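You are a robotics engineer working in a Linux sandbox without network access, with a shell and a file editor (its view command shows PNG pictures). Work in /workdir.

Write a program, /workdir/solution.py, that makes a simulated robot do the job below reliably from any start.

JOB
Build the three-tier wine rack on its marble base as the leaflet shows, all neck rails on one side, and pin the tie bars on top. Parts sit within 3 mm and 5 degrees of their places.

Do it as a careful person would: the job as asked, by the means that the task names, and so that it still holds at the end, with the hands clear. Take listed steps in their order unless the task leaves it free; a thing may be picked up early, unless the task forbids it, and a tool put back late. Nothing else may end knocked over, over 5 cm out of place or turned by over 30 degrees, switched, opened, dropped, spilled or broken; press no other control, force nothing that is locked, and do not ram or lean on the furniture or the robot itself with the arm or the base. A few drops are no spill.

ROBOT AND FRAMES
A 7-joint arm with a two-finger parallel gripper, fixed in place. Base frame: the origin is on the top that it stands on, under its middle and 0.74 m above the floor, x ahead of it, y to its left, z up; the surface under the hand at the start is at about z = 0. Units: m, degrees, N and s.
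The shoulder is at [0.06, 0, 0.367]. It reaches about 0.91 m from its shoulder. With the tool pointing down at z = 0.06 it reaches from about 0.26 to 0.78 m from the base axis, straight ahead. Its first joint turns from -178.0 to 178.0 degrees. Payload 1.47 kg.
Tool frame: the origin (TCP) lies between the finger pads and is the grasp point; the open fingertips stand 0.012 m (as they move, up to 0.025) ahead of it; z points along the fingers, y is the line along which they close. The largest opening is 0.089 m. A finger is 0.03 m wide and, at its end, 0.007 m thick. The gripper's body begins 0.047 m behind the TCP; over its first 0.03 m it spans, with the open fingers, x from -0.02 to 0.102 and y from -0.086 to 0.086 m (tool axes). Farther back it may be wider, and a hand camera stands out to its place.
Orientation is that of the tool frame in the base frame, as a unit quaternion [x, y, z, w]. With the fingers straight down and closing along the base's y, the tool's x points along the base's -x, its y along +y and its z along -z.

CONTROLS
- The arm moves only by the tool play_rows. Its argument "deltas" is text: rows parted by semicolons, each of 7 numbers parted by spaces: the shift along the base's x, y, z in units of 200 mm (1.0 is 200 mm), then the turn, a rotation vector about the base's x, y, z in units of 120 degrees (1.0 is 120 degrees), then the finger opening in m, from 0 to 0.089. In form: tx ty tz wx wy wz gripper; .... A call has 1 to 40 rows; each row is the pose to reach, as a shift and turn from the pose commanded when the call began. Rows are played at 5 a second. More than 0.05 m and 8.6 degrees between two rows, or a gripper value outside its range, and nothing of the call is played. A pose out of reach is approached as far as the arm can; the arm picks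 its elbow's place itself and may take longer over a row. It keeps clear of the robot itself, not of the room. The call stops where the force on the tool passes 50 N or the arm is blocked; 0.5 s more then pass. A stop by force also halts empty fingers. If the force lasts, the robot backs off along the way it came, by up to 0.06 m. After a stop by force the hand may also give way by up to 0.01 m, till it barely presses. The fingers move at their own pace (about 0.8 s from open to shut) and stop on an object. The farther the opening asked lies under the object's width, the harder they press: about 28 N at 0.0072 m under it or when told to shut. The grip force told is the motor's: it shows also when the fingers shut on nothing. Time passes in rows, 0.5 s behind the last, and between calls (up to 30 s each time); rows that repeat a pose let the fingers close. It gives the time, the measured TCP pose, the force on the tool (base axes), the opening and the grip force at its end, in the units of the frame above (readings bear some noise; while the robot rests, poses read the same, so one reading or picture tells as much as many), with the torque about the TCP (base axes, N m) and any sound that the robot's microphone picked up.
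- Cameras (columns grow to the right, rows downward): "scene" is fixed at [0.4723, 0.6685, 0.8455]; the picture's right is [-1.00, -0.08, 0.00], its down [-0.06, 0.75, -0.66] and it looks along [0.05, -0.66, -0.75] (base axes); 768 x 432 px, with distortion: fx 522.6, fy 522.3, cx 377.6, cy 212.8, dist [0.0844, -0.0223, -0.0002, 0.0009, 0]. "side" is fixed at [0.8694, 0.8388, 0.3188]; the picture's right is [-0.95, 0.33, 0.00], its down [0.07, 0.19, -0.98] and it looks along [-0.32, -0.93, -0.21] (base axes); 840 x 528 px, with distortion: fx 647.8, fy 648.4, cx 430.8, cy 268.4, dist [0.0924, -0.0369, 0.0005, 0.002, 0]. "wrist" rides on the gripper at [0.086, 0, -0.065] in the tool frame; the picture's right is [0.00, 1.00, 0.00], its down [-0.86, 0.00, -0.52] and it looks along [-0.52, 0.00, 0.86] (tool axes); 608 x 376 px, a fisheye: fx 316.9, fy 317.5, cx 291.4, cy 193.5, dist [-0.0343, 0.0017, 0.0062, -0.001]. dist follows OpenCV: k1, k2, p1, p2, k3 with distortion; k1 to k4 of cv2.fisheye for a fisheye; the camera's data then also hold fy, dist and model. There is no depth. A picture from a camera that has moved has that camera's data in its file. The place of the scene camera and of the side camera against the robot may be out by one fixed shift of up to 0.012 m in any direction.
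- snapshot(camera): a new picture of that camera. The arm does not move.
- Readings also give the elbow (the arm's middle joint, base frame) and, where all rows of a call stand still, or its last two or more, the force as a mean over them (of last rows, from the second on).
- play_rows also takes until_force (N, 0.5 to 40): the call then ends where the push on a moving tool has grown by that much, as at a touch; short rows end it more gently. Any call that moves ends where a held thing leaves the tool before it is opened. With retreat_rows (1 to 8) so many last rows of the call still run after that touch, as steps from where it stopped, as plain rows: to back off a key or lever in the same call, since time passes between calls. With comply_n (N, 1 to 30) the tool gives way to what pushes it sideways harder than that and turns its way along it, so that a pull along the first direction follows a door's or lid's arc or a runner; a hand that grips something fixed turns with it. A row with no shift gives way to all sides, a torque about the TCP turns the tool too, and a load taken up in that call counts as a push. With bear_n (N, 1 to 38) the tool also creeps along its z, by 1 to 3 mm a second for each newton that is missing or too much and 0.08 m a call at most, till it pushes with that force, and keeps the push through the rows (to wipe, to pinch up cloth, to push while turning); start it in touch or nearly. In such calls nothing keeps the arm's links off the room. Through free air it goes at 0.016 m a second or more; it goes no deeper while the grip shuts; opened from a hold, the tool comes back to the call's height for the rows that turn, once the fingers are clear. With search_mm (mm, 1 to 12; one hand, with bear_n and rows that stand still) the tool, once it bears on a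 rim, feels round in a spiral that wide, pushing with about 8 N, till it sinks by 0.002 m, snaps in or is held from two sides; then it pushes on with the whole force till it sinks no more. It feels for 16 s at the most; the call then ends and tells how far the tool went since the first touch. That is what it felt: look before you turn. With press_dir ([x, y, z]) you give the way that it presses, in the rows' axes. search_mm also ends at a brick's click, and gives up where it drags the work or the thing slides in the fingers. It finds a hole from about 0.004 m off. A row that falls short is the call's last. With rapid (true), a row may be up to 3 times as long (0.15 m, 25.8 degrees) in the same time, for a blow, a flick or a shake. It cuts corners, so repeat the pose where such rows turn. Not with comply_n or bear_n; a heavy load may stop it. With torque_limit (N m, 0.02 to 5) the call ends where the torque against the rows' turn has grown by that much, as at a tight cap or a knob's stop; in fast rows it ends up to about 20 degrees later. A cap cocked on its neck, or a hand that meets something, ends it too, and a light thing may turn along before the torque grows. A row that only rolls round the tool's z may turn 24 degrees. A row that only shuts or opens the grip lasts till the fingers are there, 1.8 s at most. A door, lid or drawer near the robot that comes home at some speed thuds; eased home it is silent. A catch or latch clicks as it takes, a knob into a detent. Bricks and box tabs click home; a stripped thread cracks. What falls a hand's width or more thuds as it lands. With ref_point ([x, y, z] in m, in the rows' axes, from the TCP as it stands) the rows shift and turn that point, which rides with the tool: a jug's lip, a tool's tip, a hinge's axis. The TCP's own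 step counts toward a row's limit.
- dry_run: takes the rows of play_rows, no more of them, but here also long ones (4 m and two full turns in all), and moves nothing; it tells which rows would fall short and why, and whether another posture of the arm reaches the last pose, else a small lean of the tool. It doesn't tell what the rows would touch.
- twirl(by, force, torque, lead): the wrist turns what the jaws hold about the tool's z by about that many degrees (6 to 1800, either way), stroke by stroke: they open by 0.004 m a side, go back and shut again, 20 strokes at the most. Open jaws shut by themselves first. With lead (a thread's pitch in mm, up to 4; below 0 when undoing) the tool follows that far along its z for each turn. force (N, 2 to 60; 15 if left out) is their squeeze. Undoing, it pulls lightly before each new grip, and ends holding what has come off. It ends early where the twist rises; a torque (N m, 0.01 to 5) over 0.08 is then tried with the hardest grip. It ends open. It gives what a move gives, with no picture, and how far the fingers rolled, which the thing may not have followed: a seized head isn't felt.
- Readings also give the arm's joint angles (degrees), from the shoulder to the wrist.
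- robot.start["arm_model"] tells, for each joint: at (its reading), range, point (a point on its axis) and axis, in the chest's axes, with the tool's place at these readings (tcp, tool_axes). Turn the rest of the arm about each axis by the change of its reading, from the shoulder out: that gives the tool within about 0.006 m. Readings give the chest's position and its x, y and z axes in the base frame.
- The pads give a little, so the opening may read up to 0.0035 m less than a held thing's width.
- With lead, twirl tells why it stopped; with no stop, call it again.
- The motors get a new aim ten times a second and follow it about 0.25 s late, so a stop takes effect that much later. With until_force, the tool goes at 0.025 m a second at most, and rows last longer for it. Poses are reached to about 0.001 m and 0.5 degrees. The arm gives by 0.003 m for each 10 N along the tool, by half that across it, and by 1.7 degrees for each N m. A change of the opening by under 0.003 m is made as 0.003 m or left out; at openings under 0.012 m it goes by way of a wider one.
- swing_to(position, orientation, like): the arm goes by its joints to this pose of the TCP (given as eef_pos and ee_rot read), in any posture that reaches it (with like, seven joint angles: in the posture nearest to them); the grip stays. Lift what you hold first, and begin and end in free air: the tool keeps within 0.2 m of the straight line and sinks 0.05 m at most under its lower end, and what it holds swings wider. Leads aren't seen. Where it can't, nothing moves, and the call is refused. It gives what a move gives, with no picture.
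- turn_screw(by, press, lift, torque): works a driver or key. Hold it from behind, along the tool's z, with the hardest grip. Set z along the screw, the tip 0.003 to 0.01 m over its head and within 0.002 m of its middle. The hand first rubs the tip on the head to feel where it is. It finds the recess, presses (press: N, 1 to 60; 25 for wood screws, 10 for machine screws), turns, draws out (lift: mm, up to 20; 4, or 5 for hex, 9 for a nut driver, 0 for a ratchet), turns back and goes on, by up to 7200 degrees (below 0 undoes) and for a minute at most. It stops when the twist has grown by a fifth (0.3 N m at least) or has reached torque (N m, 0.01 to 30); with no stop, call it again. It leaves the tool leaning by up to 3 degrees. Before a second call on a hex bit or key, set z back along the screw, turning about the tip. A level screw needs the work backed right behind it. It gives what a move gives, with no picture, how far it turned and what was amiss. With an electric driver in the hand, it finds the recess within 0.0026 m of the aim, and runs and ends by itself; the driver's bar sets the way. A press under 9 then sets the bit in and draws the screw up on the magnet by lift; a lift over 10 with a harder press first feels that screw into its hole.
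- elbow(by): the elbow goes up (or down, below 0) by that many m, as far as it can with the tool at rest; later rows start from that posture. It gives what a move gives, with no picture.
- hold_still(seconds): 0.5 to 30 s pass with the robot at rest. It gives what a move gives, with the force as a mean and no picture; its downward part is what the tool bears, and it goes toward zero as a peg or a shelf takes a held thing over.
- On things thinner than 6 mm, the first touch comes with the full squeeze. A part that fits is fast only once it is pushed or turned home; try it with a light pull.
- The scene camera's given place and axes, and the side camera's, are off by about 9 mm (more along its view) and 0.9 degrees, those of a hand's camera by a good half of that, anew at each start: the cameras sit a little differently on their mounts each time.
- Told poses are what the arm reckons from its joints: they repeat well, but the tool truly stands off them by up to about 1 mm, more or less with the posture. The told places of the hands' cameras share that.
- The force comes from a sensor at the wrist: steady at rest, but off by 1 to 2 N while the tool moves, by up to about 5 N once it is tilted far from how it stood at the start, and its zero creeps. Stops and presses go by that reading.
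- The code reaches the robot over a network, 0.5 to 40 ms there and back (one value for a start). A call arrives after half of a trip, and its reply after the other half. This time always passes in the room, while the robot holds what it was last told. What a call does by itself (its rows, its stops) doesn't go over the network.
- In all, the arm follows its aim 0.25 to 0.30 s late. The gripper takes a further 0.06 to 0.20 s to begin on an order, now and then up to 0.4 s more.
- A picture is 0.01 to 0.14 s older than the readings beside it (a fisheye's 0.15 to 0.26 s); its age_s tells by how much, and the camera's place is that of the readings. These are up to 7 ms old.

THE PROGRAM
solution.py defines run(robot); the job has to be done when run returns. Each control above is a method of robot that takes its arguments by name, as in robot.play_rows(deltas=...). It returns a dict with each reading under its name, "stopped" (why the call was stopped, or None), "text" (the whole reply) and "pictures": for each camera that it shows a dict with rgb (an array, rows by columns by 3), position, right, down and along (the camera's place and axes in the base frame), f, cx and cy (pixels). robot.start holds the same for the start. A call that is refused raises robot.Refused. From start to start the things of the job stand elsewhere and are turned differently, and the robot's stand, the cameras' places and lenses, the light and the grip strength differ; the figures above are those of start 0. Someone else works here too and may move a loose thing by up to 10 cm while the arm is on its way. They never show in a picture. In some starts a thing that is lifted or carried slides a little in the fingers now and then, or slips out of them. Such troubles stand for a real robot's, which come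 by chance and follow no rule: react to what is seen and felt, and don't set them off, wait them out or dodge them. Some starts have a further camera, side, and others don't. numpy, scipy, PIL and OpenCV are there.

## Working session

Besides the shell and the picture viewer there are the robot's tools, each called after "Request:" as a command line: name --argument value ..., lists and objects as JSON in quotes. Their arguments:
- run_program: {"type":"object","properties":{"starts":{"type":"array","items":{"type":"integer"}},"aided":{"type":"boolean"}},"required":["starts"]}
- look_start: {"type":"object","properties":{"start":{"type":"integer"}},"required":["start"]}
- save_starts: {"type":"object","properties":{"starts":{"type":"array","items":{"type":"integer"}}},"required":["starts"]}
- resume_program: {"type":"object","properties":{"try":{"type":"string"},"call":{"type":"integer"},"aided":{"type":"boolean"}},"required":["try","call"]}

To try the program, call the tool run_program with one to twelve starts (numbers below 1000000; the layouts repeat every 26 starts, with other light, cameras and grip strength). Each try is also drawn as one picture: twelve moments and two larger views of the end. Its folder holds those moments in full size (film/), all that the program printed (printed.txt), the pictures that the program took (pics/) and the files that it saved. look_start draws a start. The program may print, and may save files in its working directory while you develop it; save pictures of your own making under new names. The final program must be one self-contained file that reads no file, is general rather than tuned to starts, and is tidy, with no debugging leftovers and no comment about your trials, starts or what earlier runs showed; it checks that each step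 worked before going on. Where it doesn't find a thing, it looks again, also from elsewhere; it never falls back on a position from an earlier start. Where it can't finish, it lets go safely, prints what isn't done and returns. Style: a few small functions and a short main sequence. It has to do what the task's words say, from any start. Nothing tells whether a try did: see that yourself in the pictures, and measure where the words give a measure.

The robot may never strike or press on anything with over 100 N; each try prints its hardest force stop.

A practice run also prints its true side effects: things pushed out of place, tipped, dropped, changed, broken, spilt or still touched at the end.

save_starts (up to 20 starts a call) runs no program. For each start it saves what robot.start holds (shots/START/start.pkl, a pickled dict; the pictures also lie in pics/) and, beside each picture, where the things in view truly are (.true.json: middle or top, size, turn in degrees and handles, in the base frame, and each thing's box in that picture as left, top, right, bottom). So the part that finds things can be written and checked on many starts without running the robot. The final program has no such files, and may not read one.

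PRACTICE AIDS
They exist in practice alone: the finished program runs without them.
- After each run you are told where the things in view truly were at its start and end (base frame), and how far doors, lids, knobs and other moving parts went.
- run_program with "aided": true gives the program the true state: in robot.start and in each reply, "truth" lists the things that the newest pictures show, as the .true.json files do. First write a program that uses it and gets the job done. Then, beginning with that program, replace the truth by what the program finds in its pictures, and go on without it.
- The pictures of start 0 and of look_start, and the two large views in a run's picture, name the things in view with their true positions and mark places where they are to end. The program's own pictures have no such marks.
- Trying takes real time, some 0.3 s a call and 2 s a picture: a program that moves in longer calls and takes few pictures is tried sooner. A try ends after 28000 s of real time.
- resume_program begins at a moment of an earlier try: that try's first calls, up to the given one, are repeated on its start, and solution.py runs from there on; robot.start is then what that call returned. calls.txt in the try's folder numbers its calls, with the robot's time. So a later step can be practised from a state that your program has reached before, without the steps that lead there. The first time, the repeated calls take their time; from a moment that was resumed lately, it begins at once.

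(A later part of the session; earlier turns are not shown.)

```bash
cd /workdir; cat src/c_fit.py src/d_plan.py
```

```text
def edges(view, thing, reach):
    """For each outline point: its place, its normal and how many pixels out the pictured edge lies (nan if none)."""
    pixels, normals, points = outline(view, thing)
    if not len(pixels):
        return points, normals, np.zeros(0)
    steps, out = np.arange(-reach, reach + 0.1, 0.5), normals[:, None]
    line = pixels[:, None] + steps[:, None] * out
    inner, outer = sample(view.rgb, line - 0.75 * out), sample(view.rgb, line + 0.75 * out)
    fall = np.inner(inner ** GAMMA - outer ** GAMMA, CONTRASTS[thing.kind.colour]).max(-1)
    fall /= GAMMA * (inner.mean((1, 2))[:, None] + 1) ** (GAMMA - 1)
    before, here, after = fall[:, :-2], fall[:, 1:-1], fall[:, 2:]
    plausible = (0.15 + view.likeness(thing.kind.colour, line - 2 * out)) * (1 - 0.5 * (steps / reach) ** 2)
    merit = here * (here > before) * (here >= after) * plausible[:, 1:-1]
    best = np.arange(len(merit)), merit.argmax(1)
    offsets = steps[best[1] + 1] + 0.25 * (after - before)[best] / np.maximum((2 * here - before - after)[best], 1e-6)
    return points, normals, np.where(merit[best] > 4, offsets, np.nan)


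def fit(views, groups, reaches=FROM_NEAR, freedom=ON_TABLE, mount_freedom=FIXED):
    """Moves each rigid group of things, and the camera's mount, until the outlines lie on the pictured edges."""
    moved = np.zeros(6 * len(groups) + 6)
    for reach in reaches:
        stiffness, pull = np.eye(len(moved)), -moved
        pivots = [np.mean([thing.middle for thing in group], 0) for group in groups]
        for view, (k, group) in product(views, enumerate(groups)):
            points, normals, offsets = map(np.concatenate, zip(*(edges(view, thing, reach) for thing in group)))
            points, normals, offsets = (a[np.isfinite(offsets)] for a in (points, normals, offsets))
            flow = (view.project(points[:, None] + 1e-5 * np.eye(3)) - view.project(points)[:, None]) / 1e-5
            slope = np.sum(flow * normals[:, None], -1)
            axes, eye = view.pose[:3, :3], view.pose[:3, 3]
            rows = np.c_[np.c_[slope, np.cross(points - pivots[k], slope)] @ freedom,
                         -np.c_[slope @ axes, np.cross(points - eye, slope) @ axes] @ mount_freedom]
            weighted = 0.04 * rows.T / (1 + (offsets / (0.3 * reach)) ** 2)
            columns = np.r_[6 * k:6 * k + 6, -6:0]
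            stiffness[np.ix_(columns, columns)] += weighted @ rows
            pull[columns] += weighted @ offsets
        step = np.linalg.solve(stiffness, pull)
        moved += step
        for group, pivot, own in zip(groups, pivots, step.reshape(-1, 6)):
            for thing in group:
                thing.pose = nudge(freedom @ own, pivot) @ thing.pose
        views[0].camera.mount = views[0].camera.mount @ nudge(mount_freedom @ step[-6:])


def match(views, thing, trust=0):
    """Share of the thing's outline that lies on pictured edges; it tends to the trust where little is in sight."""
    offsets = np.concatenate([edges(view, thing, 3)[2] for view in views])
    return (np.sum(np.abs(offsets) < 1.2) + 10 * trust) / (len(offsets) + 10)


def measure(views, group, freedom):
    """The motion that would take a rigid group of things to where the views show it."""
    believed = [thing.pose for thing in group]
    fit(views, [group], freedom=freedom)
    motion = group[0].pose @ inv(believed[0])
    for thing, pose in zip(group, believed):
        thing.pose = pose
    return motion


def locate(views, thing, freedom, reaches=FROM_NEAR, trust=0):
    """The thing as the views show it, and how well that matches.

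    Long edges look alike all along, so a level thing that matches poorly is also tried shifted lengthwise.
    """
    believed, axis, options = thing.pose, thing.long_axis, []
    for offset in (0, 5, -5, 10, -10, 15, -15, 20, -20):
        thing.pose = shift(offset * MM * axis) @ believed
        fit(views, [[thing]], reaches, freedom)
        options.append((match(views, thing) - 0.07 * bool(offset), replace(thing), match(views, thing, trust)))
        if options[0][0] > 0.85 or abs(axis[2]) > 0.5:
            break
    thing.pose = believed
    return max(options, key=lambda option: option[0])[1:]


def is_in_place(views, thing, trust=1):
    seen, score = locate(views, thing, SLIGHTLY / 2, trust=trust)
    return score > 0.42 and length(seen.middle - thing.middle) < 0.004


def is_gone(view, thing):
    """Whether the view shows bare table where the thing ought to be."""
    half = UP * thing.kind.size / 2
    pixels = view.project(apply(thing.pose, half + (thing.figure - half) * (1 - 0.012 / thing.kind.size)))
    seen = view.in_sight(pixels)
    return np.sum(view.likeness('table', pixels)[seen] > 0.5) > 0.22 * seen.sum() + 0.04 * seen.size


def overhead(views, colour, centre, half, z, cell):
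    """A level grid and its likeness to the material, with most weight on the views that see a cell squarely."""
    axis = np.arange(-half, half, cell)
    grid = np.stack(np.meshgrid(centre[0] + axis, centre[1] + axis, z), -1)[:, :, 0]
    total, weights = 0, 0.003
    for view in views:
        pixels, eye = view.project(grid), view.pose[:3, 3]
        weight = view.in_sight(pixels) * ((eye[2] - z) / length(grid - eye)) ** 6
        total, weights = total + weight * view.likeness(colour, pixels), weights + weight
    return grid, total / weights


def sightings(views, kind, posture, centre, half, count, cell=0.003):
    """The likeliest places of a kind of thing, found by sweeping its plan over the table."""
    shape = apply(posture, Thing(kind, posture).figure)
    grid, evidence = overhead(views, kind.colour, centre, half, shape[..., 2].max() - 0.008 * kind.is_round, cell)
    radius = length(shape[..., :2]).max()
    middle = int(radius / cell) + 4
    best, best_yaw = np.zeros((2, *evidence.shape))
    for yaw in np.arange(0, 180 if posture[2, 2] > 0.8 else 360, np.degrees(2 * cell / radius)):
        plan = paint(np.zeros((2 * middle + 1,) * 2, np.uint8), apply(turn(2, yaw), shape)[..., :2] / cell + middle)
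        ring = grow(plan, 2) - plan
        score = cv2.filter2D(evidence, -1, plan / plan.sum() - ring / ring.sum())
        best_yaw[score > best] = yaw
        best = np.maximum(best, score)
    peaks = np.argwhere((best == cv2.dilate(best, np.ones((9, 9)))) & (best > 0.2))
    peaks = sorted(map(tuple, peaks), key=lambda peak: -best[peak])[:count]
    return [Thing(kind, shift(grid[peak] * FLAT) @ turn(2, best_yaw[peak]) @ posture) for peak in peaks]


# ---------------------------------------------------------------- reach and clearance

SHOULDER = np.array([0.06, 0.0, 0.367])
UPPER_ARM, FOREARM, HAND, WRIST_OFFSET = 0.298, 0.351, 0.247, 0.076
FOREARM_KINK = 13
FINGERTIP, WIDE_OPEN = 0.025, 0.089
DOWN = turn(0, 180)
STAND = [Thing(Kind('plate', 'black', block(434, 350, 36)), shift([-0.08, 0.0425, 0.066])),
         Thing(Kind('pedestal', 'black', lathe((135, 0), (135, 15)), is_round=True), np.eye(4))]


def polar(pose):
    """A tool pose as seen from the first joint: bearing, radius, height, twist and the two parts of the tilt."""
    offset = pose[:3, 3] - SHOULDER
    axes = (turn(2, -heading(offset)) @ pose)[:3, :3]
    tilt = np.array([axes[1, 2], -axes[0, 2], 0])
    tilt *= np.arctan2(length(tilt), -axes[2, 2]) / (length(tilt) + 1e-12)
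    twist = heading([axes[0, 0] - axes[1, 1], axes[1, 0] + axes[0, 1]])
    return np.array([heading(offset), length(offset[:2]), pose[2, 3], twist, *tilt[:2]])


def from_polar(bearing, radius, z, twist, tilt_x=0.0, tilt_y=0.0):
    place = nudge(np.array([radius, 0, z, tilt_x, tilt_y, 0]))
    return shift(SHOULDER * FLAT) @ turn(2, bearing) @ place @ turn(2, twist) @ DOWN


def sweep(start, end, step=0.04):
    """Poses round the first joint from one polar pose to another, close enough together to be rows."""
    change = np.abs(end - start)
    way = np.hypot(np.radians(change[0]) * max(start[1], end[1]), length(change[1:3]))
    tilting = np.degrees(length(change[4:])) + change[3] * max(length(start[4:]), length(end[4:]))
    rotation = np.hypot(np.sum((end - start)[[0, 3]]), tilting) + 0.2 * tilting
    return [from_polar(*q) for q in np.linspace(start, end, int(max(way / step, rotation / 7.8) + 1.999))[1:]]


def route(poses, step=0.04):
    """Rows through these poses."""
    return [row for a, b in zip(poses, poses[1:]) for row in sweep(polar(a), polar(b), step)]


def wrist(pose):
    flange = pose[:3, 3] - HAND * pose[:3, 2]
    inward = pose[:3, :2] @ ((SHOULDER - flange) @ pose[:3, :2])
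    return flange + WRIST_OFFSET * inward / length(inward)


def forearm(pose):
    """The wrist's centre, the direction from there to the raised elbow, and how slack the wrist is.

    With the tool in line with the forearm the slack is 1, and the wrist may swing round to any side of the hand.
    """
    centre = wrist(pose)
    span, outward = length(centre - SHOULDER), turn(2, heading(centre - SHOULDER))[:3, 0]
    cosine = (FOREARM ** 2 + span ** 2 - UPPER_ARM ** 2) / (2 * FOREARM * span)
    slope = np.arccos(min(cosine, 1)) + np.arcsin((SHOULDER - centre)[2] / span)
    bend = heading([pose[:3, 2] @ outward, -pose[2, 2]]) - np.degrees(slope) - FOREARM_KINK
    return centre, UP * np.sin(slope) - outward * np.cos(slope), max(1 - bend / 20, 0)


def strain(pose):
    """A cost for how awkward a pose is for the arm; infinite where it is out of reach."""
    if pose[2, 2] > -0.62:
        return np.inf
    (centre, _, slack), (bearing, _, _, twist, _, _) = forearm(pose), polar(pose)
    span = length(centre - SHOULDER)
    if not (0.148 < span < 0.641 and abs(twist) < 140 and -150 < bearing < 125):
        return np.inf
    return 15 * max(span - 0.61, 0) + 5 * max(0.21 - span, 0) + 0.2 * (twist / 90) ** 2 + 0.3 * slack


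def at_ease(pose, farthest=1.0):
    """The pose drawn in or out until the arm can swing round there, with the wrist no farther out than this."""
    outward = turn(2, polar(pose)[0])[:3, 0]
    for _ in range(4):
        arm = wrist(pose) - SHOULDER
        change = min(np.clip(arm @ outward, 0.25, farthest) - arm @ outward, 0.62 - length(arm))
        pose = shift(change * outward) @ pose
    return pose


@cache
def hand_balls(opening):
    """The hand as balls (x, y, z, radius) in the tool frame."""
    pads = [(x * MM, y, z, max(-z - 0.015, 0) / 12)
            for finger in fingers(opening) for _, y, z in finger[:, :2].reshape(-1, 3) for x in (-15, -7, 0, 7, 15)]
    camera = product((45, 68, 90), (-30, 0, 30), (-62, -90), (19,))
    body = product((0,), (-18, 0, 18), (-92, -125), (43,))
    neck = product((0,), (0,), (-160, -200, -240), (50,))
    return np.r_[pads, MM * np.array([*camera, *body, *neck])]


def arm_balls(pose, opening):
    """Hand and forearm as balls in the base frame, with the elbow up."""
    (centre, to_elbow, slack), hand = forearm(pose), hand_balls(round(opening, 3))
    link = [(*centre + far * to_elbow, 0.075 + min(slack, 1) * (0.2 - far) / 4) for far in (0, 0.06, 0.12, 0.2)]
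    return np.r_[np.c_[apply(pose, hand[:, :3]), hand[:, 3]], link]


def largest_patch(mask):
    """The map with only its largest solid patch left."""
    labels = cv2.connectedComponents(cv2.morphologyEx(np.uint8(mask), cv2.MORPH_OPEN, np.ones((3, 3))))[1]
    if not labels.any():
        raise Setback('the table and its leaflet are not in sight')
    return labels == np.bincount(labels[labels > 0]).argmax()


def find_leaflet(views, places, backward):
    """The leaflet that covers these places on the table and leans back roughly toward this heading."""
    frames = [turn(2, backward - 90 + angle) for angle in range(-15, 16)]
    frame = max(frames, key=lambda turned: np.min((places - places.mean(0)) @ turned[:3, 1]))
    x, y, _ = apply(inv(frame), places).T
    middle = x.min() + LEAFLET.size[0] / 2 if x.mean() > 0 else x.max() - LEAFLET.size[0] / 2
    leaflet = Thing(LEAFLET, frame @ shift([middle, y.min(), 0.0055]) @ turn(0, 62) @ shift([0, LEAFLET.size[1] / 2, 0]))
    fit(views, [[leaflet]], (12, 8, 5, 3, 2))
    return leaflet


class Room:
    """The leaflet, the wall behind it, and maps of the distances to the table's edge and to what is not bare table."""
    HALF, CELL = 1.3, 0.005

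    def __init__(self, views, base):
        grid, table = overhead(views, 'table', np.zeros(2), self.HALF, 0, self.CELL)
        pale = overhead(views, 'pale', np.zeros(2), self.HALF, 0, self.CELL)[1]
        bare = largest_patch((table > 0.45) & (length(grid - STAND[0].middle) > 0.3))
        corners = cv2.boxPoints(cv2.minAreaRect(cv2.findNonZero(np.uint8(bare))))
        top = cv2.fillConvexPoly(np.zeros(bare.shape, np.uint8), np.int32(corners), 1) > 0
        on_base = (np.abs(apply(inv(base.pose), grid)) < BASE.size / 2 + 0.02).all(-1)
        covered = largest_patch((pale > 0.3) & (table < 0.04) & ~on_base & (grow(~top, 4) == 0))
        across = min(corners[1] - corners[0], corners[2] - corners[1], key=length)
        across *= np.sign(across @ (grid[covered].mean(0) - grid[top].mean(0))[:2])
        self.leaflet = find_leaflet(views, grid[covered], heading(across))
        self.edge, self.clutter = self.distances(~top), self.distances(table < 0.2)
        depth = np.max(grid[top][:, :2] @ across) / length(across)
        self.wall = Thing(WALL, turn(2, heading(across)) @ shift([depth + 0.01 + WALL.size[0] / 2, 0, 0]))
        self.sill = Thing(SILL, shift(0.347 * UP) @ self.wall.pose)

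    def distances(self, mask):
        return (cv2.distanceTransform(np.uint8(~mask), cv2.DIST_L2, 5) - 0.5) * np.float32(self.CELL)

    def read(self, distances, places):
        return sample(distances, (places[..., :2] + self.HALF) / self.CELL)

    def is_over_table(self, place):
        return self.read(self.edge, place[None])[0] > 0


class Obstacles:
    """What the arm and its load have to stay clear of: the room, and things as boxes or cylinders."""

    def __init__(self, room, things):
        things = [*STAND, room.wall, room.sill, room.leaflet, *things]
        self.axes = np.concatenate([thing.pose[:3, :3] for thing in things], 1)
        self.middles = np.concatenate([thing.middle @ thing.pose[:3, :3] for thing in things])
        self.radii = np.array([thing.kind.size[0] / 2 * thing.kind.is_round for thing in things])
        self.halves = np.concatenate([thing.kind.size / 2 * (UP if thing.kind.is_round else 1) for thing in things])

    def distance(self, points):
        beyond = np.maximum(np.abs(points[:, :3] @ self.axes - self.middles) - self.halves, 0) ** 2
        squares = np.maximum(np.sqrt(beyond[:, ::3] + beyond[:, 1::3]) - self.radii, 0) ** 2 + beyond[:, 2::3]
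        return np.sqrt(squares.min(1))

    def clearance(self, pose, opening, load=np.zeros((0, 3))):
        """How near the arm comes to anything, with the points of a load in the tool frame."""
        balls = np.r_[arm_balls(pose, opening), np.insert(apply(pose, load), 3, 0, axis=1)]
        return np.min(np.minimum(self.distance(balls), balls[:, 2] + 0.001) - balls[:, 3])


def transit(start, end, obstacles, opening, load):
    """Rows of the lowest way from one pose to another that keeps well clear of the obstacles."""
    def gap(pose):
        return min(obstacles.clearance(pose, opening, load), 0.025)

    def climb(pose, height):
        steps = [shift(share * max(height - pose[2, 3], 0) * UP) @ pose for share in (1, 0.75, 0.5, 0.25)]
        return next((step for step in steps if strain(step) < np.inf and gap(step) >= gap(pose)), pose), steps[0]

    best_cost, best = np.inf, None
    for height in np.arange(min(start[2, 3], end[2, 3]), 0.55, 0.025):
        (up, over), (down, across) = climb(start, height), climb(end, height)
        for farthest in (0.62, 0.42, 0.28) if height < best_cost else ():
            corners = [start, up, at_ease(over, farthest), at_ease(across, farthest), down, end]
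            gaps = np.array([gap(row) for row in [start] + route(corners, 0.02)])
            cost = height + np.sum(0.002 + 5 * (0.025 - gaps))
            if cost < best_cost and gaps.min() > min(0.003, gaps[0], gaps[-1]) - 0.0015:
                best_cost, best = cost, corners
    if best is None:
        raise Setback('there is no clear way')
    return route(best)


# ---------------------------------------------------------------- grasps

LIFT, HOVER, RELEASE = 0.1, 0.045, 0.012
PITCHES = (0, -10, 10, -20, 20, -30, 30, -45, 45)
STEEP_PITCHES = (-65, 65, -85, 85, -110, 110, -135, 135)
ASIDES = [np.zeros(3)] + [far * turn(2, angle)[:3, 0] for far in (0.04, 0.08) for angle in range(-120, 121, 40)]


@dataclass
class Plan:
    cost: float
    grip: np.ndarray  # the tool in the thing's frame
    opening: float
    aside: np.ndarray  # how far the hand swerves on its way in and out
    goal: np.ndarray = None


def width(kind, grip):
    """How wide a part is between the jaws."""
    return kind.size[2 if abs(grip[2, 1]) > 0.7 else 1]


def rolled(kind, degrees):
    """A part turned about the x axis through its middle."""
    return shift(UP * kind.size / 2) @ turn(0, degrees) @ shift(-UP * kind.size / 2)


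@cache
def spins(kind):
    """The turns that leave a kind of part looking the same."""
    turns = [turn(2, angle) for angle in range(0, 360, 15 if kind.is_round else 180)]
    return turns + [spin @ rolled(kind, 180) for spin in turns if kind in (POST, BAR)]


@cache
def grips(kind):
    """Ways to hold a kind of part as (cost, distance from its middle, tool in the part's frame), cheapest first."""
    if kind.is_round:
        spots = {POST: product([0], (57, 66), [0]), PIN: product((0, -6, 6), (37, 33), [0])}[kind]
    else:
        x, _, z = kind.face[-1 if kind is BAR else ...].reshape(-1, 3).T / MM
        fars = [far for far in (0, 10, 20, 35, 50, 66, 85, 100, 110, 118) if far < x.max() + 1]
        spots = [(place, z[np.abs(x - place) < 16].mean() - (7 if kind is BAR else 10), 0)
                 for far in fars for place in {far, -far}]
        spots += [(place, z.max() / 2, roll) for far in fars[::3] for place in {far, -far} for roll in (90, 180, 270)
                  if z[np.abs(x - place) < 12].max() > z.max() - 1]
    ways = [(0.015 * (abs(pitch) + abs(x) + roll) + 3 / (depth + 4), abs(x) * MM,
             rolled(kind, roll) @ shift([x * MM, 0, z * MM]) @ DOWN @ turn(1, pitch) @ shift(UP * (depth * MM - FINGERTIP)))
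            for (x, z, roll), pitch, depth in product(spots, PITCHES + STEEP_PITCHES * kind.is_round, (-1.5, 2, 5, 9, 17))]
    return sorted(ways, key=lambda way: way[0])


def crowding(clearance):
    return np.inf if clearance < 0.0018 else 250 * max(0.007 - clearance, 0)


def way_out(thing, pose, aside):
    """The hand's corner poses from a grasp up into free air."""
    swerve = [shift(0.022 * UP) @ pose, shift(0.035 * UP + aside) @ pose] if aside.any() else []
    return [pose, *swerve, shift(max(LIFT, thing.points[:, 2].max() + 0.05 - pose[2, 3]) * UP + aside) @ pose]


def can_rise(pose, opening, load, obstacles):
    """Whether the hand can climb with its load to above the rack, straight up or drawing in."""
    top = shift(max(0.36 - pose[2, 3], 0) * UP) @ pose
    return any(all(strain(step) < np.inf and obstacles.clearance(step, opening, load) > 0.008
                   for step in route([pose, end], 0.025)) for end in (top, at_ease(top, 0.42)))


def best_pick(thing, grip, others, everything):
    """The best plan to take a thing with this grip or a like one, or None."""
    options = []
    for like in (spin @ grip for spin in spins(thing.kind)):
        pose = thing.pose @ like
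        if strain(pose) < np.inf:
            options += [(strain(pose) + 2 * abs(pose[2, 1]) + crowding(everything.clearance(pose, opening)), like, opening)
                        for opening in width(thing.kind, grip) + np.array([0.015, 0.01, 0.006])]
    for cost, like, opening in sorted((o for o in options if o[0] < np.inf), key=lambda o: o[0])[:6]:
        pose = thing.pose @ like
        load = apply(inv(pose), thing.points)
        for aside in ASIDES:
            way = way_out(thing, pose, aside)
            steps = [step for step in route(way, 0.025) if step[2, 3] > pose[2, 3] + 0.0195]
            if all(strain(step) < np.inf and everything.clearance(step, opening) > 0.0015
                   and others.distance(apply(step, load)).min() > 0.003 for step in steps):
                if can_rise(way[-1], opening, load, others):
                    return Plan(cost + 5 * length(aside), like, opening, aside)
    return None


def best_place(kind, goal, grip, others):
    """(cost, pose of the part) of the best way to set a part down at a goal with this grip."""
    options = [(np.inf, None)]
    for spin in spins(kind):
        poses = [shift(height * UP) @ goal @ spin @ grip for height in (0, HOVER)]
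        cost = max(map(strain, poses))
        if cost < np.inf:
            room = min(others.clearance(pose, width(kind, grip) + spare) for pose in poses for spare in (0, RELEASE))
            options.append((cost + crowding(room) / 8, goal @ spin))
    return min(options, key=lambda option: option[0])


def plan_move(room, thing, goals, others, off_centre=1.0, bound=np.inf):
    """The cheapest plan that takes a thing to one of the goals, the earlier the better, or None."""
    around, everything, best = Obstacles(room, others), Obstacles(room, [*others, thing]), None
    for cost, distance, grip in grips(thing.kind) if goals else ():
        plan = distance <= off_centre and cost < bound and best_pick(thing, grip, around, everything)
        for rank, goal in enumerate(goals if plan else ()):
            total = cost + plan.cost + 0.05 * rank
            if total < bound and (total := total + best_place(thing.kind, goal, grip, around)[0]) < bound:
                best, bound = replace(plan, cost=total, goal=goal), total
    return best
```

```bash
cd /workdir; cat src/e_scene.py src/f_arm.py
```

```text
# ---------------------------------------------------------------- what is where

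NEEDED = {HOLDER: 1, NECK: 3, BELLY: 3, BAR: 2, POST: 8, PIN: 4}
GOOD_MATCH = {BASE: 0.55, HOLDER: 0.6, NECK: 0.72, BELLY: 0.72, BAR: 0.6, POST: 0.5, PIN: 0.5}
MOUNT_FREEDOM = np.diag([0.01, 0.01, 0.01, 0.02, 0.02, 0.02])
ANYHOW = np.diag([0.02, 0.02, 0.01, 0.3, 0.3, 0.1])
WHOLE_TABLE = np.array([0.3, 0, 0]), 0.9
OFF_CENTRE, AWKWARD = 0.025, 1.8
STANDING = np.eye(4)


def leaflet_order():
    """The parts in the order of building, each with its pose on the base."""
    corners, parts = list(product((-102, 102), (55, -55))), []
    for z in (20, 122, 224):
        parts += [(NECK, 0, 55, z), (BELLY, 0, -55, z)] + [(POST, x, y, z + 25) for x, y in corners if z < 224]
    parts += [(BAR, x, 0, 264) for x in (-102, 102)] + [(PIN, x, y, 248.5) for x, y in corners]
    return [(kind, shift(MM * np.array(place)) @ turn(2, 90 * (kind is BAR))) for kind, *place in parts]


def resting(kind, turned):
    """The pose of a part turned like this, resting on the table with its middle over the origin."""
    thing = Thing(kind, turned)
    return shift(-thing.middle * FLAT - thing.points[:, 2].min() * UP) @ turned


def fallen_postures(kind):
    """The ways in which a part may lie, the steadiest first."""
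    turns = {HOLDER: [], POST: [turn(1, 90)], PIN: [turn(1, 78), DOWN], BAR: [turn(0, 90)]}
    return [resting(kind, turned) for turned in turns.get(kind, [turn(0, roll) for roll in (90, 45, 135, 180)])]


class Scene:
    """The base, the parts of the finished rack, those of them that are built, and the things that stand loose."""

    def __init__(self, views):
        found = sightings(views, BASE, STANDING, *WHOLE_TABLE, 1, 0.006)
        if not found:
            raise Setback('the marble base is not in sight')
        self.base, self.built, self.loose = found[0], [], []
        self.rack = [Thing(kind, slot) for kind, slot in leaflet_order()]
        views[0].camera.crowd = self.others
        self.calibrate(views, FROM_AFAR)
        self.room = Room(views, self.base)

    def calibrate(self, views, reaches):
        """Fits the camera's mount together with all known things."""
        fit(views, [[thing] for thing in self.others()], reaches, mount_freedom=MOUNT_FREEDOM)
        self.set_base(self.base.pose)
        for view in views:
            view.mask()

    def set_base(self, pose):
        self.base.pose = pose
        for part, (_, slot) in zip(self.rack, leaflet_order()):
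            part.pose = pose @ slot

    def others(self, thing=None):
        return [other for other in (self.base, *self.built, *self.loose) if other is not thing]

    def spare(self, kind):
        return [thing for thing in self.loose if thing.kind is kind]

    def missing(self, kind):
        return NEEDED[kind] > sum(thing.kind is kind for thing in self.others())

    def near(self, thing, distance):
        """The loose parts that come this near to a thing."""
        tree = cKDTree(thing.points)
        return [other for other in self.loose if other.kind is not HOLDER and tree.query(other.points)[0].min() < distance]

    def to_build(self):
        return [part for part in self.rack if part not in self.built]

    def free_sockets(self):
        places = [holder.pose @ shift(socket) for holder in self.spare(HOLDER) for socket in SOCKETS]
        return [place for place in places if all(apart(place, thing.pose)[0] > 0.02 for thing in self.loose)]

    def is_vacant(self, thing):
        """Whether no known thing takes up the same space."""
        core = (thing.points + 3 * thing.middle) / 4
        return not any((np.abs(apply(inv(other.pose), core) - UP * other.kind.size / 2) < other.kind.size / 2)
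                       .all(1).mean() > 0.5 for other in self.others())

    def take_stock(self, views, centre, half):
        """Forgets what these views contradict and searches them for whatever is not accounted for."""
        if any(is_gone(view, self.base) for view in views):
            self.follow_base(views)
        for thing in self.loose[:]:
            fit(views, [[thing]], (3, 2), ON_TABLE / 10)
            if match(views, thing, trust=1) < 0.8 * GOOD_MATCH[thing.kind]:
                self.loose.remove(thing)
        self.check_rack(views)
        for fallen, kind in product((False, True), NEEDED):
            if self.missing(kind):
                self.adopt(views, self.guesses(views, kind, fallen, centre, half), fallen)

    def follow_base(self, views):
        """Finds the base where it has been moved to, with all that stands on it."""
        for found in sightings(views, BASE, STANDING, self.base.middle, 0.3, 1, 0.004):
            self.set_base(min((found.pose @ spin for spin in spins(BASE)), key=lambda pose: apart(pose, self.base.pose)[1]))
            fit(views, [[self.base, *self.built]], FROM_AFAR)
            self.set_base(self.base.pose)

    def check_rack(self, views):
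        """Brings the list of built parts into line with what the views show."""
        for part in self.built[::-1]:
            if not is_in_place(views, part, trust=3):
                self.built.remove(part)
                self.adopt(views, [locate(views, part, SLIGHTLY, FROM_AFAR)[0]], fallen=False)
        for part in self.to_build()[:4]:
            if self.missing(part.kind) and is_in_place(views, part, trust=-1):
                self.built.append(part)

    def guesses(self, views, kind, fallen, centre, half):
        """Where things of this kind may stand or lie: in the holder's sockets, on the table, the base or the holder."""
        guesses = [Thing(kind, place) for place in self.free_sockets() if kind.is_round and not fallen]
        for posture in fallen_postures(kind) if fallen else [STANDING] * (kind is not POST):
            found = sightings(views, kind, posture, centre, half, 40)
            for thing, slab in product(found, (self.base, *self.spare(HOLDER))):
                if (np.abs(apply(inv(slab.pose), thing.middle)) < slab.kind.size / 2)[:2].all():
                    thing.pose = shift(UP * slab.kind.size) @ thing.pose
            guesses += [thing for thing in found if self.room.is_over_table(thing.middle) and self.is_vacant(thing)][:8]
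        return guesses

    def adopt(self, views, guesses, fallen):
        """Fits the guesses to the views and keeps the convincing ones, best first; fallen ones may also be propped up."""
        rated = []
        for thing in guesses:
            fit(views, [[thing]])
            rated.append((match(views, thing), thing))
            if fallen:
                propped = Thing(thing.kind, thing.pose)
                fit(views, [[propped]], (8, 5, 3, 2, 2), ANYHOW)
                rated.append((match(views, propped) - 0.08 - (propped.points[:, 2].min() < -0.004), propped))
        for score, thing in sorted(rated, key=lambda pair: -pair[0]):
            twin = {NECK: BELLY, BELLY: NECK}.get(thing.kind)
            if score > (0.5 if fallen else GOOD_MATCH[thing.kind]) and self.missing(thing.kind) and self.is_vacant(thing):
                if not twin or score > match(views, Thing(twin, thing.pose)) - 0.08 * fallen:
                    self.loose.append(locate(views, thing, ON_TABLE)[0])

    def cost_later(self, thing):
        """How awkward the thing would be to build in as the last of its kind."""
        last = max(k for k, part in enumerate(self.rack) if part.kind is thing.kind)
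        left = [other for other in self.loose if other.kind in (HOLDER, *(part.kind for part in self.rack[last + 1:]))]
        others = [self.base, *self.rack[:last], *left]
        plan = plan_move(self.room, thing, [self.rack[last].pose], others, OFF_CENTRE, AWKWARD)
        return plan.cost if plan else AWKWARD

    def parking_places(self, kind, posture):
        """Places with room all round to set a part down in this posture, the best first."""
        room, shape, rated = self.room, Thing(kind, posture).points[::5], []
        obstacles = Obstacles(room, self.others() + self.rack)
        for bearing, radius, yaw in product(range(-126, 109, 6), np.arange(0.33, 0.64, 0.05), range(0, 360, 45)):
            place = from_polar(bearing, radius, 0, yaw) @ DOWN
            points = apply(place, shape) * FLAT
            gap = min(room.read(room.clutter, points).min(), room.read(room.edge, points).min() / 3)
            if gap > 0.015:
                gap = min(gap, obstacles.distance(points).min(), obstacles.distance(points + 0.15 * UP).min() / 3, 0.05)
                rated += [(apart(place, self.base.pose)[0] + abs(radius - 0.5) - 30 * gap, place)] * int(gap > 0.015)
        return [place @ posture for _, place in sorted(rated, key=lambda pair: pair[0])[:120:3]]

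    def standing_places(self, kind):
        sockets = self.free_sockets() * kind.is_round
        return sockets if kind is POST else sockets[::3] + self.parking_places(kind, STANDING)

    def plan_parking(self, thing):
        """A plan that brings a thing nearer to standing upright in the open, or None.

        What cannot be righted at once goes by way of other places: a rail on its side has to stand on its end first.
        """
        kind, others = thing.kind, self.others(thing)

        def plan(start, ends):
            return plan_move(self.room, Thing(kind, start), ends, others)

        handy = (place for place in self.standing_places(kind) if self.cost_later(Thing(kind, place)) < AWKWARD)
        goals = list(islice(handy, 8))
        for posture in [resting(kind, turn(1, 90))] * (not kind.is_round) + fallen_postures(kind)[:1]:
            if (found := plan(thing.pose, goals)) or thing.upright:
                return found
            goals = list(islice((place for place in self.parking_places(kind, posture) if plan(place, goals)), 6))
        return plan(thing.pose, goals)


# ---------------------------------------------------------------- the arm

class Arm:
    """The robot, moved by tool poses. Its load is the thing in the jaws, and its grip the tool in that thing's frame."""

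    def __init__(self, robot):
        self.robot, self.jaws, self.load, self.grip = robot, WIDE_OPEN, None, None
        self.note(robot.start)
        self.aim = self.pose
        self.camera = Camera(self.picture())

    def note(self, reading):
        self.pose = shift(reading['eef_pos'], Rotation.from_quat(reading['ee_rot']).as_matrix())
        self.opening, self.joints = reading['opening'], reading['joint angles']
        if self.load:
            self.load.pose = self.pose @ inv(self.grip)

    def row(self, pose):
        turning = Rotation.from_matrix(pose[:3, :3] @ self.aim[:3, :3].T).as_rotvec(degrees=True)
        return ' '.join(f'{value:.5f}' for value in (*(pose - self.aim)[:3, 3] / 0.2, *turning / 120, self.jaws))

    def call(self, control, aim, **arguments):
        """Runs a control that is to end at this pose and checks the load; returns why it stopped short, if it did."""
        try:
            reading = control(**arguments)
        except self.robot.Refused as refusal:
            raise Cramped(f'a move was refused: {refusal}') from refusal
        self.note(reading)
        stop = reading['stopped'] or next((key for key in reading if key.startswith('out of reach')), '')
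        self.aim = self.pose if stop else aim
        if self.load and ('left the tool' in stop or self.opening < width(self.load.kind, self.grip) - 0.006):
            dropped, self.load = self.load, None
            raise Lost(f'the {dropped.kind.name} slipped out of the fingers', dropped)
        return stop

    def play(self, poses, **guard):
        """Goes through the poses; returns whether it got to the last without the guard feeling a touch."""
        for chunk in (poses[first:first + 22] for first in range(0, len(poses), 22)):
            stop = self.call(self.robot.play_rows, chunk[-1], deltas=';'.join(map(self.row, chunk)), **guard)
            if 'as much as was asked' in stop:
                return False
            if stop:
                raise (Cramped if stop.startswith('out of reach') else Setback)(stop)
        return True

    def move(self, *poses, step=0.015, **guard):
        """Goes straight through these corner poses and comes to rest."""
        return self.play(route([self.aim, *poses], step) + [poses[-1]] * 2, **guard)

    def set_jaws(self, opening):
        self.jaws = opening
        self.play([self.aim] * 3)

    def raise_elbow(self):
        if abs(self.joints[2]) > 25:
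            self.note(self.robot.elbow(by=0.3))
            self.play([self.aim] * 2)

    @property
    def wrist_flipped(self):
        return abs(self.joints[4]) > 100 and self.joints[5] < -10

    def swing(self, pose):
        """Goes by the joints into the usual posture: the elbow up and the forearm not rolled."""
        self.call(self.robot.swing_to, pose, position=pose[:3, 3].tolist(),
                  orientation=Rotation.from_matrix(pose[:3, :3]).as_quat().tolist(),
                  like=[float(polar(pose)[0]), -25, 0, 150, 0, 15, 0])

    def unwind(self, pose):
        """Goes to the pose from a wrist that may be turned by half a turn, the way that the last joint allows."""
        start = polar(self.aim)
        start[3] -= 360 * round((start[3] + self.joints[6]) / 360)
        self.play(sweep(start, polar(pose)))
        self.raise_elbow()

    def picture(self):
        return self.robot.snapshot(camera='wrist')['pictures']['wrist']

    def look(self):
        """A view from where the arm rests in free air, which is also where later rows count from."""
        self.aim = self.pose
        return View(self.camera, self.picture(), self.pose, self.opening)
```

```bash
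cd /workdir; cat src/g_job.py src/z_dev.py
```

```text
# ---------------------------------------------------------------- looking round

NEAR_RING, FAR_RING = (0.40, 0.38, 12), (0.52, 0.40, 42)  # the tool's radius, height and outward lean
WRIST_RING, SHOULDER_RING = (0.46, 0.45, 45), (0.42, 0.50, -10)  # where these joints swing round with little sway


def on_ring(bearing, radius, height, lean, twist=0, back=0.0):
    return from_polar(bearing, radius, height, twist) @ shift([back, 0, 0]) @ turn(1, lean)


def table_share(views, bearing, radii):
    """The share of these places along a bearing where some view shows the table."""
    places = np.array([from_polar(bearing, radius, 0, 0)[:3, 3] for radius in radii])
    pixels = [view.project(places) for view in views]
    return np.mean(np.any([v.in_sight(p) & (v.likeness('table', p) > 0.5) for v, p in zip(views, pixels)], 0))


def first_views(arm):
    """Views from high up to both sides, as far as the table goes."""
    middle = np.clip(polar(arm.pose)[0], -110, 90)
    arm.unwind(on_ring(middle, *SHOULDER_RING))
    with suppress(Cramped):
        arm.swing(on_ring(middle, *NEAR_RING))
    arm.move(on_ring(middle, *NEAR_RING))
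    views = [arm.look()]
    for end in (118, -135):
        for bearing in np.linspace(middle, end, int(abs(end - middle) / 35) + 2)[1:]:
            if table_share(views, bearing, np.linspace(0.25, 0.55, 16)) < 0.15:
                break
            arm.move(on_ring(bearing, *NEAR_RING), step=0.04)
            arm.raise_elbow()
            views.append(arm.look())
    return views


class Scout:
    """Takes the arm about without touching anything and keeps the scene up to date."""

    def __init__(self, arm):
        self.arm, self.scene = arm, None

    def obstacles(self):
        return Obstacles(self.scene.room, self.scene.others(self.arm.load))

    def carried(self):
        arm = self.arm
        return apply(inv(arm.grip), arm.load.kind.rings.reshape(-1, 3)) if arm.load else np.zeros((0, 3))

    def room_at(self, pose):
        return self.obstacles().clearance(pose, WIDE_OPEN, self.carried()) if strain(pose) < np.inf else 0

    def try_travel(self, pose):
        """Heads for the pose; returns whether the arm got there in a good posture."""
        arm = self.arm
        with suppress(Cramped):
            arm.play(transit(arm.aim, pose, self.obstacles(), max(arm.opening, arm.jaws), self.carried()) + [pose] * 3)
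            arm.raise_elbow()
            return not arm.wrist_flipped
        return False

    def travel(self, pose):
        if not self.try_travel(pose):
            self.limber_up()
            if not self.try_travel(pose):
                raise Cramped('the arm cannot get there')

    def limber_up(self):
        """Brings the arm back into its usual posture, high up where there is room to swing."""
        arm = self.arm
        for bearing in polar(arm.aim)[0] + np.array(sorted(range(-120, 121, 20), key=abs)):
            if min(self.room_at(on_ring(bearing, radius, 0.42, 30)) for radius in (0.46, 0.62)) > 0.07:
                start = on_ring(bearing, *WRIST_RING if arm.wrist_flipped else SHOULDER_RING)
                self.try_travel(start)
                if apart(arm.pose, start)[0] < 0.06:
                    with suppress(Cramped):
                        return arm.swing(on_ring(bearing, 0.5, 0.42, 30))
        raise Cramped('the arm cannot be unwound')

    def view_from(self, poses):
        """A list with the view from the first of these poses that is free, if there is one."""
        for pose in map(at_ease, poses):
            if self.room_at(pose) > 0.03:
                self.travel(pose)
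                if self.arm.jaws < WIDE_OPEN:
                    self.arm.set_jaws(WIDE_OPEN)
                return [self.arm.look()]
        return []

    def ring_views(self, ring):
        """Views along the table's whole width at the distance that this ring looks at."""
        (radius, height, lean), room, bearings = ring, self.scene.room, np.arange(-130, 116, 5)
        places = np.array([from_polar(bearing, radius + lean / 200, 0, 0)[:3, 3] for bearing in bearings])
        bearings = bearings[room.read(room.edge, places) > 0.03]
        groups = np.array_split(bearings, len(bearings) // 7 + 1) if len(bearings) else []
        return [view for group in groups
                for view in self.view_from(on_ring(group.mean(), radius - back, height, lean) for back in (0, 0.1))]

    def close_views(self, centre):
        """Views of a place from three sides."""
        bearing, radius = polar(shift(centre))[:2]
        heights = (0.24, 0.3, 0.36, 0.42) if centre[2] < 0.18 else (0.42, 0.38)
        return [view for twist in np.array([110, 0, -110]) * np.copysign(1, polar(self.arm.aim)[3])
                for view in self.view_from(on_ring(bearing, radius, z, 10, twist, 0.05) for z in heights)]

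    def survey(self):
        """Finds the base, the room and the parts."""
        views = first_views(self.arm)
        self.scene = scene = Scene(views)
        views += self.ring_views(FAR_RING) + self.close_views(scene.base.middle)
        scene.calibrate(views, FROM_AFAR)
        if match(views, scene.base) < GOOD_MATCH[BASE]:
            raise Setback('the marble base is not seen clearly')
        scene.room = Room(views, scene.base)
        scene.take_stock(views, *WHOLE_TABLE)
        scene.calibrate(views, (3, 2, 2))
        if any(map(scene.missing, NEEDED)):
            self.search([*scene.spare(HOLDER), scene.base][0].middle)

    def search(self, centre):
        """Looks round a place, and over the whole table if anything is still not accounted for."""
        views = self.close_views(centre)
        if views:
            self.scene.take_stock(views, centre, 0.36)
        if any(map(self.scene.missing, NEEDED)):
            self.scene.take_stock(views + self.ring_views(NEAR_RING) + self.ring_views(FAR_RING), *WHOLE_TABLE)

    def glance(self):
        """A view in which the things near the hand are still in their places."""
        view = self.arm.look()
        for thing in (self.scene.base, *self.scene.loose):
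            near = length((thing.points - self.arm.pose[:3, 3]) * FLAT).min() < 0.2
            if near and thing is not self.arm.load and is_gone(view, thing):
                raise Lost(f'the {thing.kind.name} is not where it was', thing)
        return view


# ---------------------------------------------------------------- building

FEEL_ROUND = [np.zeros(3)] * 2 + [0.0025 * turn(2, angle)[:3, 0] for angle in (0, 180, 90, 270)]
PRESS = np.array([-0.0006, 0, -0.002])  # outward, sideways, up: the arm yields outward as it presses down


class Builder(Scout):
    """Moves the parts."""
    has_room = False

    def pick(self, thing, plan):
        arm, name = self.arm, thing.kind.name
        self.travel(way_out(thing, thing.pose @ plan.grip, plan.aside)[-1])
        arm.set_jaws(plan.opening)
        seen, score = locate([self.glance()], thing, ON_TABLE / 4, trust=1)
        if score < 0.4 or length(seen.points - thing.points).max() > 0.006:
            raise Lost(f'the {name} is not where it was', thing)
        thing.pose = seen.pose
        way = way_out(thing, thing.pose @ plan.grip, plan.aside)
        if arm.move(*way[::-1], step=0.005, until_force=6):
            arm.set_jaws(0)
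        if abs(arm.opening - width(thing.kind, plan.grip)) > 0.003:
            arm.set_jaws(plan.opening)
            arm.move(*[pose for pose in way[:-1] if pose[2, 3] > arm.pose[2, 3]], way[-1])
            raise Lost(f'the {name} could not be gripped', thing)
        arm.load, arm.grip = thing, plan.grip
        arm.move(*way[1:])

    def check_grip(self, view):
        """Notes it if the load has slid between the pads."""
        arm, axes = self.arm, self.arm.pose[:3, :3]
        seen, score = locate([view], arm.load, SLIGHTLY, FROM_AFAR)
        if score > 0.42 and length((seen.points - arm.load.points) @ axes[:, ::2]).mean() > 0.0025:
            between_pads = np.kron(np.eye(2), axes) * [0.01, 0.001, 0.01, 0, 0.1, 0]
            arm.load.pose = locate([view], arm.load, between_pads, FROM_AFAR)[0].pose
            arm.grip = inv(arm.load.pose) @ arm.pose

    def sight_goal(self, view, support, goal):
        """The goal as its support stands in the view, drawn a little toward the ideal so that the rack stays plumb."""
        seen = measure([view], support, ON_TABLE / 20) @ goal if support else goal
        return shift(np.clip((goal - seen)[:3, 3] / 2, -0.0007, 0.0007)) @ seen

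    def place(self, goal, support):
        """Seats the load at the goal, on these things or else on the table, and lets go."""
        arm, kind = self.arm, self.arm.load.kind
        goal = best_place(kind, goal, arm.grip, self.obstacles())[1]
        if goal is None:
            raise Setback(f'the {kind.name} cannot be set down as it is held')
        self.travel(shift(HOVER * UP) @ goal @ arm.grip)
        for offset in FEEL_ROUND:
            view = self.glance()
            self.check_grip(view)
            seat = shift(offset) @ self.sight_goal(view, support, goal) @ arm.grip
            arm.move(shift(0.034 * UP) @ seat)
            arm.move(seat, shift(apply(turn(2, polar(seat)[0]), PRESS)) @ seat, step=0.002, until_force=15)
            if arm.pose[2, 3] < seat[2, 3] + 0.0055:
                return self.let_go()
            arm.move(shift(HOVER * UP) @ seat)
        raise Lost(f'the {kind.name} does not go home', Thing(kind, goal))

    def let_go(self):
        arm, thing = self.arm, self.arm.load
        arm.move(arm.pose)
        arm.load = None
        arm.set_jaws(width(thing.kind, arm.grip) + RELEASE)
        rise = thing.points[:, 2].max() + 0.01 - arm_balls(arm.pose, arm.opening)[:, 2].min()
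        arm.move(shift(min(rise, HOVER) * UP) @ arm.aim)

    def set_down(self, place):
        """Leaves the load at a place on the table or in the holder."""
        thing, in_holder = self.arm.load, any(apart(place, socket)[0] < MM for socket in self.scene.free_sockets())
        self.place(place, self.scene.spare(HOLDER) if in_holder else [])
        thing.pose = place

    def free_hand(self):
        """Sets the load down at a good place, or else on whatever lies below it."""
        arm, kind, obstacles = self.arm, self.arm.load.kind, self.obstacles()
        places = self.scene.standing_places(kind) + self.scene.parking_places(kind, fallen_postures(kind)[0])
        for place in islice((place for place in places if best_place(kind, place, arm.grip, obstacles)[0] < np.inf), 3):
            with suppress(Setback):
                self.set_down(place)
            if not arm.load:
                return
        arm.move(shift(-arm.pose[2, 3] * UP) @ arm.aim, step=0.005, until_force=4)
        self.let_go()

    def park(self, thing):
        """Brings a thing to where it is easier to take; returns whether there was a way."""
        plan = self.scene.plan_parking(thing)
        if plan:
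            self.pick(thing, plan)
            self.set_down(plan.goal)
        return bool(plan)

    def disentangle(self, things):
        """Parks one of these things or else a neighbour that is in their way; returns whether there was a way."""
        neighbours = [other for thing in things for other in self.scene.near(thing, 0.03)]
        return any(map(self.park, dict.fromkeys([*things, *neighbours])))

    def make_room(self):
        """Rights the parts that have fallen and moves away those that the finished tiers would hem in."""
        for _ in range(12):
            parts = sorted((thing for thing in self.scene.loose if thing.kind is not HOLDER), key=lambda t: -t.middle[2])
            if not self.disentangle([thing for thing in parts if self.scene.cost_later(thing) >= AWKWARD]):
                break
        self.has_room = True

    def fetch(self, part):
        """Takes up a thing to serve as this part, first of all one that is or would be in the rack's way."""
        scene = self.scene
        for _ in range(6):
            things = scene.near(part, 0.01) or scene.spare(part.kind)
            plans = {thing: plan_move(scene.room, thing, [part.pose], scene.others(thing), OFF_CENTRE)
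                     for thing in things if thing.kind is part.kind}
            if any(plans.values()):
                thing = min(filter(plans.get, plans), key=lambda t: plans[t].cost - 0.9 * scene.cost_later(t))
                return self.pick(thing, plans[thing])
            if not self.disentangle(things):
                break
        raise Setback(f'there is no {part.kind.name} that can be taken')

    def add_part(self):
        """Builds in the next part and looks whether it sits in its place."""
        scene = self.scene
        if len(scene.built) >= 2 and not self.has_room:
            self.make_room()
        for part in scene.to_build()[:1]:
            self.fetch(part)
            thing = self.arm.load
            self.place(part.pose, [scene.base, *scene.built])
            scene.loose.remove(thing)
            scene.built.append(part)
            if not is_in_place([self.arm.look()], part):
                raise Lost(f'the {part.kind.name} is not seen in its place', part)

    def inspect(self):
        """Looks the whole rack over from above, which leaves the hand clear of it."""
        self.scene.check_rack(self.close_views(self.scene.base.middle + 0.25 * UP))

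    def recover(self, trouble):
        """Empties the hand and finds out how things stand after a setback."""
        lost = trouble.thing if isinstance(trouble, Lost) else self.scene.base
        self.scene.loose, self.has_room = [thing for thing in self.scene.loose if thing is not lost], False
        if isinstance(trouble, Cramped):
            self.limber_up()
        if self.arm.load:
            self.free_hand()
        self.search(lost.middle)

    def persist(self, step):
        """Does a step, and tries it afresh after a setback."""
        trouble = None
        for _ in range(7):
            try:
                if trouble and self.scene:
                    self.recover(trouble)
                return step()
            except Setback as setback:
                trouble = setback
                print(f'Setback: {trouble}.')
        raise Stuck(str(trouble))


def run(robot):
    builder = Builder(Arm(robot))
    try:
        builder.persist(builder.survey)
        for _ in range(3):
            for _ in builder.scene.to_build():
                builder.persist(builder.add_part)
            builder.persist(builder.inspect)
            if not builder.scene.to_build():
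                print('The wine rack is built and pinned.')
                return
        raise Stuck('parts do not stay in their places')
    except Stuck as reason:
        with suppress(Setback):
            if builder.arm.load:
                builder.free_hand()
        left = [part.kind.name for part in builder.scene.to_build()] if builder.scene else ['everything']
        print(f'Not done, because {reason}. Still to be fitted: {", ".join(left)}.')




# ================================================================ development harness
import pickle as _pickle, time as _time, traceback as _tb, builtins as _bi
_S = dict(n=0, clock=0, builder=None, depth=0, views=[], last=None)
_LOG, _TXT = [], []
def _say(*a): _TXT.append('%4d %6.1f ' % (_S['n'], _S['clock']) + ' '.join(str(x) for x in a))
def print(*a): _say('PRINT', *a)
def _mm(v): return '(' + ' '.join('%.1f' % x for x in np.asarray(v) * 1000) + ')'
def _state():
    b = _S['builder']; sc = getattr(b, 'scene', None)
    if sc is None: return []
    return [(t.kind.name, t.pose.copy(), 'held' if t is b.arm.load else 'loose' if t in sc.loose else 'built') for t in sc.others()]
class _Robot:
    def __init__(s, robot): s.r, s.start, s.Refused = robot, robot.start, robot.Refused
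    def __getattr__(s, name):
        def call(**kw):
            _S['n'] += 1
            if _S['n'] > 1150: raise RuntimeError('too many calls')
            r = getattr(s.r, name)(**kw)
            if name != 'snapshot':
                _S['clock'], _S['last'] = r['clock'], r
                d = {k: v for k, v in r.items() if k not in ('text', 'pictures', 'truth', 'chest axes', 'chest position')}
                _LOG.append(('call', _S['n'], name, kw, d))
                short = [k for k in r if k.startswith('out of reach')] if name != 'elbow' else []
                if r['stopped'] or short or r.get('heard') or kw.get('until_force', 0) > 6:
                    _say('  ', name, kw.get('until_force', ''), (r['stopped'] or '')[:30], short or '', r.get('heard', ''), _mm(r['eef_pos']), 'F', r['contact_force'], 'T', r['torque'], 'g', r['opening'], r['joint angles'] if short else '')
            return r
        return call
def _wrap(owner, name, before=None, after=None):
    old = getattr(owner, name) if owner else globals()[name]
    def new(*a, **k):
        memo = before(*a, **k) if before else None
        out = old(*a, **k)
        if after: after(memo, out, *a, **k)
        return out
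    setattr(owner, name, new) if owner else globals().__setitem__(name, new)
def _pic(memo, p, arm):
    q = {k: v for k, v in p.items() if k != 'rgb'}
    q['jpg'] = cv2.imencode('.jpg', p['rgb'][..., ::-1], [cv2.IMWRITE_JPEG_QUALITY, 93, cv2.IMWRITE_JPEG_SAMPLING_FACTOR, cv2.IMWRITE_JPEG_SAMPLING_FACTOR_444])[1].tobytes()
    _LOG.append(('pic', _S['n'], q, arm.pose.copy(), arm.opening, arm.camera.mount.copy() if hasattr(arm, 'camera') else np.eye(4), _state()))
_wrap(Arm, 'picture', None, _pic)
_match = match
def _fit0(views, groups, *a, **k):
    if len(views) == 1: return groups[0][0].pose.copy(), groups[0][0].middle, _match(views, groups[0][0])
def _fit1(memo, out, views, groups, *a, **k):
    if memo:
        t = groups[0][0]; R = views[0].tool[:3, :3]
        _say('   fit', t.kind.name, 'HELD' if t is _S['builder'].arm.load else '', _mm((t.middle - memo[1]) @ R), np.round(Rotation.from_matrix(t.pose[:3, :3] @ memo[0][:3, :3].T).as_rotvec(degrees=True) @ R, 1), 'm %.2f>%.2f' % (memo[2], _match(views, t)))
_wrap(None, 'fit', _fit0, _fit1)
_wrap(Scout, '__init__', lambda s, *a: _S.update(builder=s))
def _plan(p): return 'cost %.2f pitch %d tip %s open %.3f aside %s' % (p.cost, np.degrees(np.arccos(np.clip(-p.grip[2, 2], -1, 1))).round(), _mm(apply(p.grip, UP * FINGERTIP)), p.opening, _mm(p.aside[:2]))
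_wrap(Builder, 'pick', lambda s, t, p: _say(' pick', t.kind.name, _mm(t.middle), 'up %.2f' % t.pose[2, 2], _plan(p), 'az %d r %.2f z %.2f tw %d' % tuple(polar(t.pose @ p.grip)[:4])))
_wrap(Builder, 'place', lambda s, *a: _say(' place'))
_wrap(Builder, 'park', lambda s, t: _say(' PARK', t.kind.name, _mm(t.middle)))
_wrap(Builder, 'fetch', lambda s, p: _say('INSTALL', s.scene.rack.index(p), p.kind.name, 'cpu %d' % _time.process_time()))
_wrap(Builder, 'let_go', lambda s: _say('   let go; on base', _mm(apply(inv(s.scene.base.pose), s.arm.load.middle)), 'gave', _mm((s.arm.pose - s.arm.aim)[:3, 3] @ s.arm.pose[:3, :3])))
_wrap(Scene, 'take_stock', lambda *a: _time.process_time(), lambda t, o, s, v, *a: _say(' stock', len(v), 'views; missing', [k.name for k in NEEDED if s.missing(k)], 'fallen', [(x.kind.name, _mm(x.middle)) for x in s.loose if not x.upright], '%.0fs' % (_time.process_time() - t)))
_wrap(Scene, 'calibrate', None, lambda m, o, s, v, *a: _say(' mount', _mm(v[0].camera.mount[:3, 3]), np.round(Rotation.from_matrix(v[0].camera.mount[:3, :3]).as_rotvec(degrees=True), 2), 'base', _mm(s.base.middle), 'm %.2f' % _match(v, s.base)))
_wrap(Scout, 'limber_up', lambda s: _say(' LIMBER', s.arm.joints), lambda m, o, s: _say('   now', s.arm.joints))
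_wrap(Builder, 'check_grip', lambda s, v: s.arm.grip, lambda m, o, s, v: m is s.arm.grip or _say(' SLIDE', _mm((inv(s.arm.grip) @ m)[:3, 3]), '%.1f deg' % apart(m, s.arm.grip)[1]))
_wrap(Builder, 'free_hand', lambda s: s.arm.load and _say(' FREE HAND'))
_wrap(Scene, 'check_rack', lambda s, v: len(s.built), lambda m, o, s, v: m == len(s.built) or _say(' RACK', m, '->', [s.rack.index(p) for p in s.built]))
_STRESS = {}
def _drop(memo, out, s, thing, plan):
    rng = _S.setdefault('rng', np.random.default_rng(int(abs(s.scene.base.middle[0]) * 1e7)))
    if _S.get('drops', 0) < _STRESS.get('most', 0) and rng.random() < _STRESS.get(thing.kind.name, 0):
        _S['drops'] = _S.get('drops', 0) + 1
        _say(' TESTDROP', thing.kind.name)
        s.arm.jaws = s.arm.opening + 0.006
        try: s.arm.play([shift(rng.normal(0, 0.004, 3) * FLAT + 0.015 * UP) @ s.arm.aim] * 2); s.arm.set_jaws(0)
        finally: s.arm.jaws = 0
_wrap(Builder, 'pick', None, _drop)
_run = run
def run(robot):
    try:
        _run(_Robot(robot))
    except Exception:
        _say('PRINT CRASH', _tb.format_exc()[-700:])
    sc = getattr(_S['builder'], 'scene', None)
    room = sc and {k: v.pose if isinstance(v, Thing) else np.float16(v) for k, v in vars(sc.room).items()}
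    _pickle.dump(dict(log=_LOG, room=room, end=_state()), open('log.pkl', 'wb'))
    open('trace.txt', 'w').write('\n'.join(_TXT) + '\n')
    _bi.print('built', sc and len(sc.built), 'calls', _S['n'], 'setbacks', sum('Setback' in t for t in _TXT), 'CRASH' * any('CRASH' in t for t in _TXT))
```

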